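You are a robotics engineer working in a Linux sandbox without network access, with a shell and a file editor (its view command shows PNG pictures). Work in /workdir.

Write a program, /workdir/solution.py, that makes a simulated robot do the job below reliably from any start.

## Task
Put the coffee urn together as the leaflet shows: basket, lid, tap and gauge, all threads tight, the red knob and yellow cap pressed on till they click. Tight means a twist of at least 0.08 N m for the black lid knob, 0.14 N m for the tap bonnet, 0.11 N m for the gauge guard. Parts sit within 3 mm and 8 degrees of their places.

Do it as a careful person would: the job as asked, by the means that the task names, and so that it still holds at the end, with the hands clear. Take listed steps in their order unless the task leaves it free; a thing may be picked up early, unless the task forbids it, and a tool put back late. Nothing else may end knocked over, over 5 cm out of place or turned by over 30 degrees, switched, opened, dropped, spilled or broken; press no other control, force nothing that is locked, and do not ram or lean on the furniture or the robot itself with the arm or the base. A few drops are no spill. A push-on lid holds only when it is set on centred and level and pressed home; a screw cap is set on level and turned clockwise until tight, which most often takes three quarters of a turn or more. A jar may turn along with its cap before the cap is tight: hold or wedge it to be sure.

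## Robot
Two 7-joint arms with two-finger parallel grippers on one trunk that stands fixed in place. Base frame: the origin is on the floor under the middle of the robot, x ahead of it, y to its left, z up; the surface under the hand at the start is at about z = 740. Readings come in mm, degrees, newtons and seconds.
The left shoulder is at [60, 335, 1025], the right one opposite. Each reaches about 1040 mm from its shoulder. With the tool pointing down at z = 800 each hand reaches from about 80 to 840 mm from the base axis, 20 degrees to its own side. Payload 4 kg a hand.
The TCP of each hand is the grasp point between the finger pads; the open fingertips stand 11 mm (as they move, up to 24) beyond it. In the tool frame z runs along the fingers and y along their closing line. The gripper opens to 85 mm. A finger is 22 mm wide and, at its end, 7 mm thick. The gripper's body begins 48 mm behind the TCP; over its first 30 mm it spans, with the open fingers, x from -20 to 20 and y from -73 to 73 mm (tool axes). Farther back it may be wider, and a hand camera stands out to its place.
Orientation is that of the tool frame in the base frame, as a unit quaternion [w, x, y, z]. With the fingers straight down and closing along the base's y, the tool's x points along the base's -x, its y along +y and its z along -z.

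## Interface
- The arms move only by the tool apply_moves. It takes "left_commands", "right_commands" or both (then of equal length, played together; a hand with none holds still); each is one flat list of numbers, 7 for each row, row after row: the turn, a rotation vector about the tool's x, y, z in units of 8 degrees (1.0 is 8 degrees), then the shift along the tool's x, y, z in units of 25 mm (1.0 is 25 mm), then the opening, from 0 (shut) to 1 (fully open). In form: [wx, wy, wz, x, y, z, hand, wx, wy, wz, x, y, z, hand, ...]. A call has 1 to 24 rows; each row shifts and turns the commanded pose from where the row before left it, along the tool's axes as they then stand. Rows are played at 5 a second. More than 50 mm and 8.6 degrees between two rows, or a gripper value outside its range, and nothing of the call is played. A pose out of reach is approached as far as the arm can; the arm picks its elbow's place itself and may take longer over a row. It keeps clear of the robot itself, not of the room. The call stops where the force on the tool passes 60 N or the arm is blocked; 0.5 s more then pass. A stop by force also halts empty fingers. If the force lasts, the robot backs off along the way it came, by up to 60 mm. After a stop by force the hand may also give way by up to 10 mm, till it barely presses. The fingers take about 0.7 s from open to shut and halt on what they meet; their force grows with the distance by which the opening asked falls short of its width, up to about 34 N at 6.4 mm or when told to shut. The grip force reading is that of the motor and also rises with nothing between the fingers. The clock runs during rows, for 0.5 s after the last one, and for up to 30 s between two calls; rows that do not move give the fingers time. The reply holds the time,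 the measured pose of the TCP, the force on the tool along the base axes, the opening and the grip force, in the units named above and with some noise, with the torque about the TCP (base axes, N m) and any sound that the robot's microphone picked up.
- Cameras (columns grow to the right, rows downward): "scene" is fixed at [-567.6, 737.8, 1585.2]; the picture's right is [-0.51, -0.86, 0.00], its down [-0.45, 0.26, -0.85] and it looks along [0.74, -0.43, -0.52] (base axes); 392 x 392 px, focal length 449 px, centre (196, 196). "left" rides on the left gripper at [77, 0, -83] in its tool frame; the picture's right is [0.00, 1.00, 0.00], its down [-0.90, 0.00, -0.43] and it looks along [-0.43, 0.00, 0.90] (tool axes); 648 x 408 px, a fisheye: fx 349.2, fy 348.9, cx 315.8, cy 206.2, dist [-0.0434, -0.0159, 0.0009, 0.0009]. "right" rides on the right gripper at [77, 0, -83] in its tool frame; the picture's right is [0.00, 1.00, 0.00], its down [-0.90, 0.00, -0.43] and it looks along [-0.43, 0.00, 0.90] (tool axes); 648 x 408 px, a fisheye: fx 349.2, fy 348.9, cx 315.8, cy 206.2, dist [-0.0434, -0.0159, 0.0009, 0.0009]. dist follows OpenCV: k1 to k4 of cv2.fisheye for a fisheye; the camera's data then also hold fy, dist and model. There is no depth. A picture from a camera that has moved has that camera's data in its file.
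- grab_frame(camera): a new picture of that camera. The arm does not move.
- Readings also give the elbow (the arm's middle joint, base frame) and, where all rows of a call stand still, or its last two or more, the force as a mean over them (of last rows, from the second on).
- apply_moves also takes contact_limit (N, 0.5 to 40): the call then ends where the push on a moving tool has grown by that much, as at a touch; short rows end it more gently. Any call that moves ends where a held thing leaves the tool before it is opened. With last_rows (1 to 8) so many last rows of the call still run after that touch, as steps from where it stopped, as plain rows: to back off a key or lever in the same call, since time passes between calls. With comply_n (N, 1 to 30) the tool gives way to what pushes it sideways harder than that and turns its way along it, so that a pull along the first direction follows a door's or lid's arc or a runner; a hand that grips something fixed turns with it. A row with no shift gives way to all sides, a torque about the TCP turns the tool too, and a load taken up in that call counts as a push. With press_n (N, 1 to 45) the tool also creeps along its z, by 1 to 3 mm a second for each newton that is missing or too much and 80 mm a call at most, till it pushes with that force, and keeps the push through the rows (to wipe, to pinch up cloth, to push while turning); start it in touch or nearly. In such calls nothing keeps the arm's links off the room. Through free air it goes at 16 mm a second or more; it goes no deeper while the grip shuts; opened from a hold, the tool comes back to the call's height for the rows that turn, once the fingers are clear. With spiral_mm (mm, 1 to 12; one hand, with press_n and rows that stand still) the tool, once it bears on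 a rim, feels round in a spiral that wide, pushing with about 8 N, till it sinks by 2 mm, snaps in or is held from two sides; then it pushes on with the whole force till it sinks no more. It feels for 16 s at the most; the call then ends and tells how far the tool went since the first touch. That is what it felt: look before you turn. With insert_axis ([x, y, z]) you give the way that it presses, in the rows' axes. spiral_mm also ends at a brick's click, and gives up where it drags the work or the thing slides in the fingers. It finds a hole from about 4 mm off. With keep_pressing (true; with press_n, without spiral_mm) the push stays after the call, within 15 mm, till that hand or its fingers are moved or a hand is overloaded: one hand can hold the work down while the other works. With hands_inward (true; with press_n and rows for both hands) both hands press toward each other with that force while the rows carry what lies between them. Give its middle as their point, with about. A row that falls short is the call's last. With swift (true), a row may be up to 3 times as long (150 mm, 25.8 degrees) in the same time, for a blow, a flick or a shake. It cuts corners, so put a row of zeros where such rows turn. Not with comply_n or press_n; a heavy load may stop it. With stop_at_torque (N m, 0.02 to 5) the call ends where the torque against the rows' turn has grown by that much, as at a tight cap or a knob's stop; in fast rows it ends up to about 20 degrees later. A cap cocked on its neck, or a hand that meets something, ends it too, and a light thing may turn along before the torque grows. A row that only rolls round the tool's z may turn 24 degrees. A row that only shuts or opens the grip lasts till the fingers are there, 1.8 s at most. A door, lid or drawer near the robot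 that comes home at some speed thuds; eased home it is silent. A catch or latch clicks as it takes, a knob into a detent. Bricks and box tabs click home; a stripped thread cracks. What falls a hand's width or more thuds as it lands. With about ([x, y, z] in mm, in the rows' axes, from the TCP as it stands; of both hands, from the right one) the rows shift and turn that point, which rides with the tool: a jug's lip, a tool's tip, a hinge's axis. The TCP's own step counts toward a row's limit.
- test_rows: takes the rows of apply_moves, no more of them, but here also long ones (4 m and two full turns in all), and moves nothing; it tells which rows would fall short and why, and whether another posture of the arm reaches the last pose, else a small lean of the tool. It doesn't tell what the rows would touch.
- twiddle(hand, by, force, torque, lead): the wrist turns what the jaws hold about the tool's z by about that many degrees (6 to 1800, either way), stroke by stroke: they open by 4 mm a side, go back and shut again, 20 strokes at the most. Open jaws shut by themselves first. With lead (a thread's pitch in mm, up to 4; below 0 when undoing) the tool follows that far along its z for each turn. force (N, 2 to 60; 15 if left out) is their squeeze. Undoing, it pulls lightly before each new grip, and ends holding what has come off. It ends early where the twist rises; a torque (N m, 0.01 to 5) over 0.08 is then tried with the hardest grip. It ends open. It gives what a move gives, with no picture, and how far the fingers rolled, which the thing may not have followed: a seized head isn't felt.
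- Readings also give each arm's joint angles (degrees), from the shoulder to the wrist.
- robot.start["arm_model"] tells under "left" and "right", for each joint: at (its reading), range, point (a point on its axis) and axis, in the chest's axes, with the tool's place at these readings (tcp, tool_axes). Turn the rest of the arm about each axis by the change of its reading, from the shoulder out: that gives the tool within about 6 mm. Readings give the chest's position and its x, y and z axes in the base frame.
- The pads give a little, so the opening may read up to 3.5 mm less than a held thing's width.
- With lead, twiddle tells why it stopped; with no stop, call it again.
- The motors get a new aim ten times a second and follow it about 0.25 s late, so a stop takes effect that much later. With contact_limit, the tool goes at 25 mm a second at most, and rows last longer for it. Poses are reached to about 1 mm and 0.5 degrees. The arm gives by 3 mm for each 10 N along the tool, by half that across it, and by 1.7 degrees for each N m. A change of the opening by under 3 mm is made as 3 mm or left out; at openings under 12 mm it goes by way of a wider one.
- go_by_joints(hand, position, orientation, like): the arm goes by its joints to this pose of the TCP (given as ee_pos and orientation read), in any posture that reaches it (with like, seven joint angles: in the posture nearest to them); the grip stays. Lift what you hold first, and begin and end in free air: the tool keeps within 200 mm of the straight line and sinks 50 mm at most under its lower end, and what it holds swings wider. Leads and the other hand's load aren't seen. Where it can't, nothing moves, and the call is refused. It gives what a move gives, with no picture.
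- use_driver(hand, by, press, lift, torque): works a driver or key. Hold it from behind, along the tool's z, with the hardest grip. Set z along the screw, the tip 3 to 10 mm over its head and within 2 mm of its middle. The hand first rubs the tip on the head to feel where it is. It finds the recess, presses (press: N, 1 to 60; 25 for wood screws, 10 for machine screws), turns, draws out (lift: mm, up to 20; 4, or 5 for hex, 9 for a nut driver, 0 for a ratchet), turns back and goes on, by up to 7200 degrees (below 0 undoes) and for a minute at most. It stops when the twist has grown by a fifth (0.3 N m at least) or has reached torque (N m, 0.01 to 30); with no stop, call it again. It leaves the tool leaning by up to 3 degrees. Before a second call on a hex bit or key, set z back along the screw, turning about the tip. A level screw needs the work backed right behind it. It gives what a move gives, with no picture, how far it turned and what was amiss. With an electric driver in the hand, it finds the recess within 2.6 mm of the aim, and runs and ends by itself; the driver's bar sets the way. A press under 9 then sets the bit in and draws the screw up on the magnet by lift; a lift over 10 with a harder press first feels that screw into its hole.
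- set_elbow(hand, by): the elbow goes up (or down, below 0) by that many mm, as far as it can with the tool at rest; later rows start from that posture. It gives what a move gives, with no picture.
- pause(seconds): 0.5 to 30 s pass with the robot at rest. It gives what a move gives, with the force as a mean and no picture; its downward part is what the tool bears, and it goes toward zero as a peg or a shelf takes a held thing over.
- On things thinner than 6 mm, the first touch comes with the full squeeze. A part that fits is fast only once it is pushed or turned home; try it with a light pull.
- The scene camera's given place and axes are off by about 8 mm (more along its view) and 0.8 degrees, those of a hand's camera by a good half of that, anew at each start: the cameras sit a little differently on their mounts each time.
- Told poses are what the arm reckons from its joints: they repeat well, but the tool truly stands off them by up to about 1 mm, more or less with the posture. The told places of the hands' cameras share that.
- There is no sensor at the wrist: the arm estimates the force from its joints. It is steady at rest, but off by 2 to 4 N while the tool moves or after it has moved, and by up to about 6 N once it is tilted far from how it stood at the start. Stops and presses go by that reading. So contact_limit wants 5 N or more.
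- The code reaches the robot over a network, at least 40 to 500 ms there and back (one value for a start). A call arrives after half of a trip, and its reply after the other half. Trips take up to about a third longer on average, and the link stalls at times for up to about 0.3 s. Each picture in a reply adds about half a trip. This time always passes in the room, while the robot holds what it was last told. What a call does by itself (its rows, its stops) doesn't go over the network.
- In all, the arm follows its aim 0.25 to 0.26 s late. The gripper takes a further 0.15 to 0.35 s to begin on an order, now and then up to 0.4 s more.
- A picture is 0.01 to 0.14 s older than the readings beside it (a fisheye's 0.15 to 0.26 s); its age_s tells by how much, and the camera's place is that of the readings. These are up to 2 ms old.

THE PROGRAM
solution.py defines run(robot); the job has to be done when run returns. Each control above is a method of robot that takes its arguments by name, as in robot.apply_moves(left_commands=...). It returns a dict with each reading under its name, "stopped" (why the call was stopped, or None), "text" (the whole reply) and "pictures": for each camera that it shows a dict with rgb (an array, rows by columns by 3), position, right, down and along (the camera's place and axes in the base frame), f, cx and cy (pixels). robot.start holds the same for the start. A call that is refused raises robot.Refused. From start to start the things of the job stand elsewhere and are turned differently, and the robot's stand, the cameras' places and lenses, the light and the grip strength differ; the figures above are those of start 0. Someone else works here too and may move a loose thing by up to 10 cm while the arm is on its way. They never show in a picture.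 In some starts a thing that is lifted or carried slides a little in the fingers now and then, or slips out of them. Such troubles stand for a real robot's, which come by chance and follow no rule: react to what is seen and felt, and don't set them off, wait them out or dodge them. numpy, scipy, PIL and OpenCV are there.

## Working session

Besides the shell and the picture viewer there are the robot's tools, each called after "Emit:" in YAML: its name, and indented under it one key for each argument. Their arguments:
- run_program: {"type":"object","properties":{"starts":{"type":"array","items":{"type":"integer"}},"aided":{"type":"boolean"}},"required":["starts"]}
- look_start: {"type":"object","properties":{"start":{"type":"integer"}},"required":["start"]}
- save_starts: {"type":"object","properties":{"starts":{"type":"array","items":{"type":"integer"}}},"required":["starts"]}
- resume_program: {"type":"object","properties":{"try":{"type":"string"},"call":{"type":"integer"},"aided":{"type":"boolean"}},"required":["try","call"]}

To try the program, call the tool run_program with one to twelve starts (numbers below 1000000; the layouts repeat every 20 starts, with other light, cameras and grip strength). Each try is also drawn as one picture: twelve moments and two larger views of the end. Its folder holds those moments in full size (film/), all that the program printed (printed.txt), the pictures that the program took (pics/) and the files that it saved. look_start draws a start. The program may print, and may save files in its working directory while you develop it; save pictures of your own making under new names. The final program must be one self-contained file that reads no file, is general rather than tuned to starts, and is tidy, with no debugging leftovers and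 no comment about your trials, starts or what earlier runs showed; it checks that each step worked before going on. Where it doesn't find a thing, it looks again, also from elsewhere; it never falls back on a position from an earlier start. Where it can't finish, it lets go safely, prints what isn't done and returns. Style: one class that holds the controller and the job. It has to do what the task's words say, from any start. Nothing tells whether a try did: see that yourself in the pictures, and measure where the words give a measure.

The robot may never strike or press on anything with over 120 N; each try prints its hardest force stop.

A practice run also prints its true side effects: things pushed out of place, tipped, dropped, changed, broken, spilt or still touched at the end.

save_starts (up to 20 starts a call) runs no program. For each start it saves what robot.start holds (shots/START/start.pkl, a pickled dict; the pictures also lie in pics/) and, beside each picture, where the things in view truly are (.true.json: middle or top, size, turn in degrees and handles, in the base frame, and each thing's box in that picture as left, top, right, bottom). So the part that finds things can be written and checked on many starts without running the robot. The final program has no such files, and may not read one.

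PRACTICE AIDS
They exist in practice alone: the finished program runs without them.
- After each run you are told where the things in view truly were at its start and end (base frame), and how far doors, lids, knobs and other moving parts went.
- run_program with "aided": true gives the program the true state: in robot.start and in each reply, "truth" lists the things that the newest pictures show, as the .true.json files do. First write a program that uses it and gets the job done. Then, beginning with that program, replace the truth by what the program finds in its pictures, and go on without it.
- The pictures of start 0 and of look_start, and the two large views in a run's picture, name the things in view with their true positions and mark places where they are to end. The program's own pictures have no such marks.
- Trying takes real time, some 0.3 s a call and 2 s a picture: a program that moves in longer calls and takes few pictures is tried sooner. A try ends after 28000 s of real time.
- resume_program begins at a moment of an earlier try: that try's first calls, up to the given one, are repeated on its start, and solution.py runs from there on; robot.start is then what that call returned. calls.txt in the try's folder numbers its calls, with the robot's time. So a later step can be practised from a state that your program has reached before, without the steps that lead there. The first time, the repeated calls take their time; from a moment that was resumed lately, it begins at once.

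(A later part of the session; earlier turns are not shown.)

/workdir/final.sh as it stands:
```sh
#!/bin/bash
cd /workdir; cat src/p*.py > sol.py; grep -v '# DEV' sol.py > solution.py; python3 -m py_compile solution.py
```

```bash
cd /workdir; ./final.sh; cmp solution.py tmp/cand_054.py && echo restored; for s in 253 213 256 257; do echo "--- $s"; grep -v '^$' runs/054_start$s/printed.txt | grep -E '>>|SEATED|trying|set down|HEARD|ADOPT|lower gauge (guard|cap)|END|STOP' | cut -c1-150; done; for s in 261; do echo "--- $s"; grep -E '>>|STOP|rim |END' runs/054_start$s/printed.txt | cut -c1-170; done;  for s in 252 250 260; do echo "--- $s"; grep -E '>>|set down|found|STOP|END|grips|confirm' runs/054_start$s/printed.txt | cut -c1-150; done
cat > tmp/m54.py <<'EOF'
import cv2,glob,numpy as np,os
rows=[]
for s in (252,250,260):
    fs=sorted(glob.glob('/workdir/runs/054_start%d/*hover*.png'%s)); ims=[cv2.resize(cv2.imread(f)[90:330,200:440],(200,200)) for f in fs][:8]
    rows.append(np.hstack(ims+[ims[0]*0]*(8-len(ims))))
ims=[cv2.resize(cv2.imread(sorted(glob.glob('/workdir/runs/054_start%d/*seat_gauge_cap*.png'%s))[-1])[40:330,175:465],(200,200)) for s in (253,213,256,257)]
rows.append(np.hstack(ims+[ims[0]*0]*4)); cv2.imwrite('/workdir/tmp/m54.png',np.vstack(rows))
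EOF
python3 tmp/m54.py
```

```text
restored
--- 253
   SEATED gauge seal [526.0, -117.0, 816.0] tilt 0 z[812.0, 821.0] want 812
   SEATED gauge tube [526.0, -116.0, 883.0] tilt 0 z[821.0, 945.0] want 821
      STOP stopped in row 1 (right hand): the held thing left the tool; the commanded pose is now the measured one 215.3 w 28.1 0.0
gauge guard: the right arm was stopped on its way (stopped in row 1 (right hand): the held thing left the tool; the commanded pose is now the measured
   set down 4.0 [ 700. -426.  745.] [ 0. -0.  1.] -8.092666563645055 [ -9.4  -66.13   0.  ]
   lower gauge guard [ 0.44 -1.12  0.5 ] t=298.0 r [ 526.6 -118.   965.8] hd -75.2 lean [-0.39 -0.13] F [ 0.8 -1.5  1.3] Tz -0.12 w 20.0 31.6 stopped 
   SEATED gauge guard [526.0, -118.0, 887.0] tilt 0 z[821.0, 952.0] want 821.5
   lower gauge cap [ 0.4   0.06 -0.1 ] t=418.8 r [ 527.1 -118.1  979.4] hd -74.6 lean [0.21 0.27] F [ 1.9 -3.7  0.1] Tz 0.15 w 24.8 31.7 stopped in ro
      HEARD snap t 443.4
   SEATED gauge cap - want 946
END t 451.9 
--- 213
gauge seal: the gauge seal is not between the fingers; trying again
   SEATED gauge seal [523.0, -116.0, 816.0] tilt 0 z[812.0, 821.0] want 812
   SEATED gauge tube [523.0, -116.0, 883.0] tilt 0 z[821.0, 945.0] want 821
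   set down 4.0 [ 680.   -404.42  745.  ] [-0.  0.  1.] -6.388386854035846 [ -7.48 -66.77   0.  ]
   lower gauge guard [ 0.01  0.32 -0.  ] t=382.4 r [ 524.  -115.7  965.9] hd -75.0 lean [0.07 0.09] F [ 0.  -0.4  1.3] Tz -0.06 w 19.2 36.3 stopped in
   SEATED gauge guard [524.0, -116.0, 887.0] tilt 0 z[821.0, 952.0] want 821.5
   lower gauge cap [-0.14  0.42 -0.1 ] t=545.4 r [ 523.8 -116.3  979.6] hd -74.9 lean [ 0.25 -0.05] F [-0.5  0.1  1.4] Tz -0.05 w 24.8 36.6 stopped in
      HEARD snap t 549.1
   SEATED gauge cap - want 946
END t 554.2 
--- 256
   set down 14.351711451101892 [ 680.   -100.97  745.  ] [ 0. -0.  1.] -69.32006561348305 [ 9.36  3.53 -0.  ]
   SEATED gauge seal [524.0, -112.0, 816.0] tilt 0 z[812.0, 821.0] want 812
   SEATED gauge tube [525.0, -112.0, 883.0] tilt 0 z[821.0, 945.0] want 821
>> half t=286.9 r [ 525.5 -112.3 1028.6] hd -74.8 lean [-0.3 -0.2] F [-0.3 -0.7  2. ] Tz -0.06 w 20.8 41.3  
>> worked [-0.39 -0.24  0.4 ] t=292.4 r [ 525.4 -112.7  967.2] hd -75.2 lean [-0.34  0.12] F [-2.7 -1.1  5.7] Tz 0.02 w 20.8 40.2  
   lower gauge guard [-0.39 -0.24  0.4 ] t=293.3 r [ 525.4 -112.7  967.2] hd -75.2 lean [-0.34  0.12] F [-4.  -1.5 10.6] Tz 0.01 w 20.8 40.8  
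   SEATED gauge guard [525.0, -112.0, 887.0] tilt 0 z[821.0, 952.0] want 821.5
   lower gauge cap [ 0.28  0.15 -0.1 ] t=432.4 r [ 525.8 -112.8  978.8] hd -74.6 lean [-0.18  0.14] F [-1.2 -0.4  3.4] Tz 0.07 w 24.4 40.8 stopped in 
      HEARD snap t 458.2
   SEATED gauge cap - want 946
END t 467.0 
--- 257
   SEATED gauge seal [524.0, -146.0, 816.0] tilt 0 z[812.0, 821.0] want 812
   SEATED gauge tube [525.0, -145.0, 883.0] tilt 0 z[821.0, 945.0] want 821
   set down 4.962805 [680.09 -68.3  760.07] [ 0.3  -0.95 -0.03] -72.29317452175425 [ 0. -0.  0.]
   set down 5.823904180601858 [ 740.   -330.67  745.  ] [0. 0. 1.] 0.3651767634050697 [  0.43 -66.89   0.  ]
   lower gauge guard [ 0.5  -1.56  0.61] t=394.3 r [ 524.4 -146.4  966.3] hd -77.7 lean [-0.47 -0.21] F [-3.4 -0.5  0.3] Tz 0.09 w 19.1 42.8 stopped i
   SEATED gauge guard [525.0, -146.0, 887.0] tilt 0 z[821.0, 952.0] want 821.5
   set down 4.0 [ 680.   -130.66  745.  ] [ 0. -0.  1.] -41.75927524999784 [ 0. -0.  0.]
   lower gauge cap [ 0.2   0.23 -0.41] t=571.6 r [ 524.8 -146.5  978.5] hd -77.7 lean [-0.32 -0.03] F [-4.5 -1.4  1. ] Tz 0.01 w 24.4 42.5 stopped in 
      HEARD snap t 575.1
   SEATED gauge cap - want 946
END t 579.8 
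--- 261
   rim [602.05 -51.76 952.  ] 0.7236525212254546
   rim [602.52 -51.52 952.  ] 0.6802747550897621
   rim [510.25 -52.85 952.  ] 0.6550820546109335
   rim [497.68 -50.36 952.  ] 0.6657793989579955
>> urn [497.68 -50.36 740.  ] -31.0 [527.0, -68.0, 847.0] tilt 0 z[740.0, 955.0]
END t 272.0 
--- 252
   confirm [0.69]
   found 0.73 [ 315.03 -455.25  749.5 ] [0. 0. 1.] true -
>> find 1 [ 315.03 -455.25  740.  ] [0. 0. 1.] t 111.4
   grips [230, 30, 199] [ 0.  0. 12.]
   set down 4.0 [ 679.98 -225.57  764.04] [ 0. -0. -1.] -49.99321831468045 [ 0. -0.  0.]
   confirm [0.79]
   found 0.83 [ 680.55 -226.56  749.5 ] [0. 0. 1.] true -
>> find 2 [ 680.55 -226.56  740.  ] [0. 0. 1.] t 144.4
   grips [1, 0, 0] [0. 0. 0.]
   set down 44.0 [ 583.9  -109.26  757.53] [-0.41  0.91 -0.  ] -65.73576040452063 [31.91 14.38 -0.  ]
   confirm [0.49]
   found 0.28 [586.45 -99.08 749.5 ] [0. 0. 1.] true -
>> find 3 [586.45 -99.08 740.  ] [0. 0. 1.] t 190.0
   grips [0, 0, 2, 0, 10, 23] [0. 0. 0.]
>> taken
END t 201.0 
--- 250
   confirm [0.84]
   found 0.86 [ 536.46 -528.91  749.5 ] [0. 0. 1.] true -
>> find 1 [ 536.46 -528.91  740.  ] [0. 0. 1.] t 111.8
   grips [160, 0, 4] [0. 0. 0.]
   set down 10.527555 [ 659.98 -376.95  764.04] [ 0.  0. -1.] 56.00330110995128 [ 0. -0.  0.]
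   confirm [0.82]
   found 0.85 [ 659.32 -377.6   754.5 ] [0. 0. 1.] true -
>> find 2 [ 659.32 -377.6   745.  ] [0. 0. 1.] t 144.8
   grips [11, 2, 0] [0. 0. 0.]
   set down 44.0 [454.85 -68.94 757.55] [ 0.54 -0.84 -0.  ] 122.82997137254331 [-29.41 -18.98   0.  ]
   confirm [0.44]
   found 0.29 [457.93 -79.22 752.5 ] [-0.56  0.83  0.  ] true -
>> find 3 [463.24 -87.1  752.5 ] [-0.56  0.83  0.  ] t 190.2
   grips [172, 2, 4, 92, 110, 14, 4] [0. 0. 0.]
   set down 18.20892 [ 649.38 -428.41  757.52] [-0.99  0.16 -0.  ] -9.00562529446055 [ 0. -0.  0.]
   confirm [0.41]
   found 0.40 [ 640.15 -426.85  757.5 ] [-0.99  0.14  0.  ] true -
>> find 4 [ 649.55 -428.19  757.5 ] [-0.99  0.14  0.  ] t 221.7
   grips [14, 6, 264, 5, 270, 73, 260] [0. 0. 0.]
   set down 7.8405275 [ 620.   -401.92  745.  ] [-0. -0.  1.] -96.81466661930855 [34.97 -4.18  0.  ]
   confirm [0.83]
   found 0.85 [ 619.49 -402.02  754.5 ] [0. 0. 1.] true -
>> find 5 [ 619.49 -402.02  745.  ] [0. 0. 1.] t 256.9
   grips [0, 0, 2, 1, 12, 55] [0. 0. 0.]
>> taken
END t 268.0 
--- 260
   confirm [0.71]
   found 0.70 [ 330.76 -235.58  754.5 ] [0. 0. 1.] true -
>> find 1 [ 330.76 -235.58  745.  ] [0. 0. 1.] t 109.6
   grips [242, 10, 217] [0. 0. 0.]
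   set down 4.0 [ 680.   -126.77  764.  ] [ 0. -0. -1.] -71.43555287629793 [ 0. -0.  0.]
   confirm [0.86]
   found 0.89 [ 681.09 -129.36  749.5 ] [0. 0. 1.] true -
>> find 2 [ 681.09 -129.36  740.  ] [0. 0. 1.] t 141.9
   grips [3, 0, 1] [0. 0. 0.]
   set down 42.615463 [ 498.75 -267.36  757.49] [ 0.13 -0.99  0.  ] 97.53810859502016 [-34.7   -4.59   0.  ]
   confirm [0.44]
   found 0.42 [ 507.24 -275.39  757.5 ] [-0.14  0.99  0.  ] true -
>> find 3 [ 508.53 -284.8   757.5 ] [-0.14  0.99  0.  ] t 188.0
   grips [356, 3, 3, 108, 102, 3, 11] [0. 0. 0.]
   set down 4.0 [708.93 -98.52 757.49] [-0.94 -0.34  0.  ] 20.022439775710275 [ 0. -0.  0.]
   confirm [0.45]
   found 0.51 [ 697.9  -103.04  749.5 ] [-0. -0. -1.] true -
>> find 4 [ 697.9  -103.04  759.  ] [-0. -0. -1.] t 222.6
   grips [1, 0, 1] [0. 0. 0.]
   set down 44.0 [ 682.35 -185.98  757.61] [-0.25  0.97 -0.01] -75.68361536560903 [33.91  8.65 -0.  ]
   confirm [0.85]
   found 0.89 [ 680.77 -178.8   749.5 ] [0. 0. 1.] true -
>> find 5 [ 680.77 -178.8   740.  ] [0. 0. 1.] t 265.9
   grips [0, 0, 0, 2, 5, 15] [0. 0. 0.]
>> taken
END t 276.8 
```

View /workdir/tmp/m54.png

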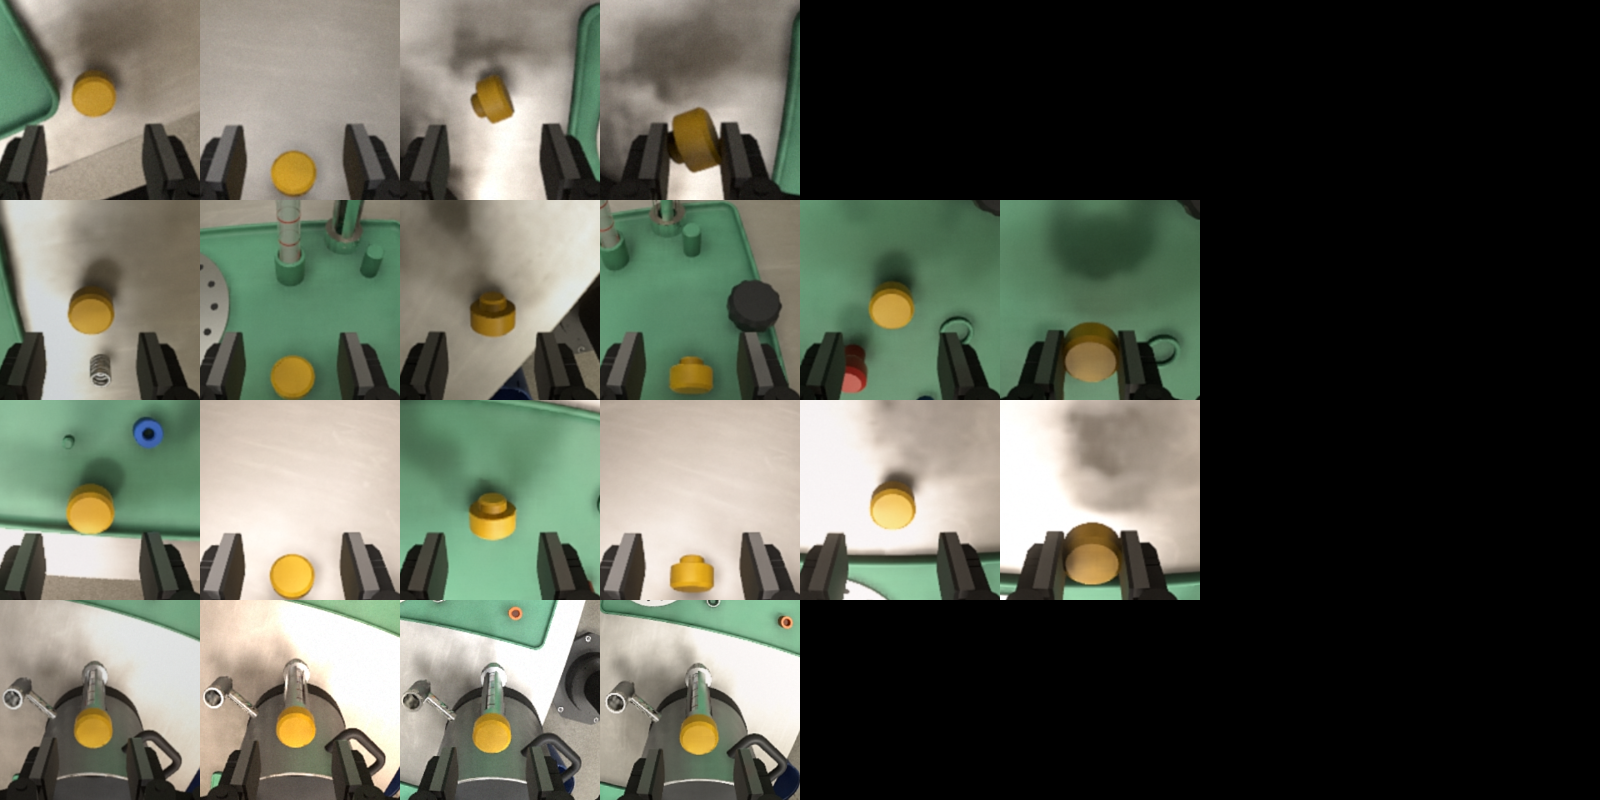

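```bash
cd /workdir && cmp solution.py tmp/cand_054.py && echo same && python3 -c "import ast;ast.parse(open('solution.py').read());print('parses')" && wc -l solution.py && grep -nE "open\(|pickle|truth|DEV|imwrite|\.save\(|np\.load" solution.py | head -20; grep -nE "^class |^def " solution.py; python3 -m pyflakes solution.py 2>&1 | head
```

```text
same
parses
1827 solution.py
31:class Setback(Exception):
35:class Unfinished(Exception):
39:def vec(*values):
43:def unit(v):
47:def toward(angle):
51:def bearing(v):
55:def wrap(angle, period=360.0):
59:def at_height(point, z):
63:def apart(a, b):
67:def turned(rotvec):
71:def rotvec_of(matrix):
75:def swing(a, b):
81:def facing(heading, pitch=0.0):
87:def fingertip(opening):
101:def circle(count):
107:class Shape:
188:class Step:
252:def view_of(picture, place, opening, mount):
266:def mount_camera(view, mount):
272:def fisheye(view, angle):
276:def project(view, points):
283:def sight(view, pixels):
292:def on_level(view, pixels, z):
297:def at_pixels(image, pixels):
305:def fill_hull(mask, pixels):
310:def hand_mask(view):
330:def edge_map(view):
339:def detail_map(view):
346:def blurred(view, kind, blur):
355:def ramp(values, low, high):
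359:def hue_fit(hue, saturation, middle, spread, least):
363:def colour_map(view, colour):
381:def allow_for_shade(view, colour):
390:def sample(image, pixels):
403:def frame_about(axis, toward_eye):
410:def unhidden(shape, points, eye):
419:def skin_of(shape, foot, axis, eye):
425:def edges_of(shape, foot, axis, eye):
445:def outline(view, shape, foot, axis):
457:def hide(view, shape, foot, axis):
466:def doubled(normals):
471:def edge_cue(view, shape, foot, axis):
480:def outline_cue(view, shape, foot, axis):
489:def cue_for(axis):
494:def balanced(fits, normals):
501:def agreement(view, shape, foot, axis, blur=0.7, cue=edge_cue):
512:def refine(views, shape, foot, axis, freedom, blurs=(2.0, 0.7)):
536:def scan(view, shape, level, axes, wanted, count):
574:def support(views, shape, foot, axis):
582:def floor_at(views, shape, foot, axis):
593:def roughness(view, points, unseen=1.0):
600:def rim_gaps(view, middle):
616:def freedom_of(axis):
623:def search(views, shape, wanted, toppled, count=3):
652:def confirm(views, shape, foot, axis):
670:def cap_way_up(view, foot, axis):
678:def middle_of(shape, foot, axis):
682:def mount_from(views, mark, foot):
705:def near(place, distance):
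709:def locate(view, shape, guess, distance):
717:def handle_side(view, urn):
734:def fixtures_in(view, urn, side):
743:def fixture_foot(fixture, urn, tap_side):
748:class UrnAssembly:
1826:def run(robot):
python3.13: No module named pyflakes
```

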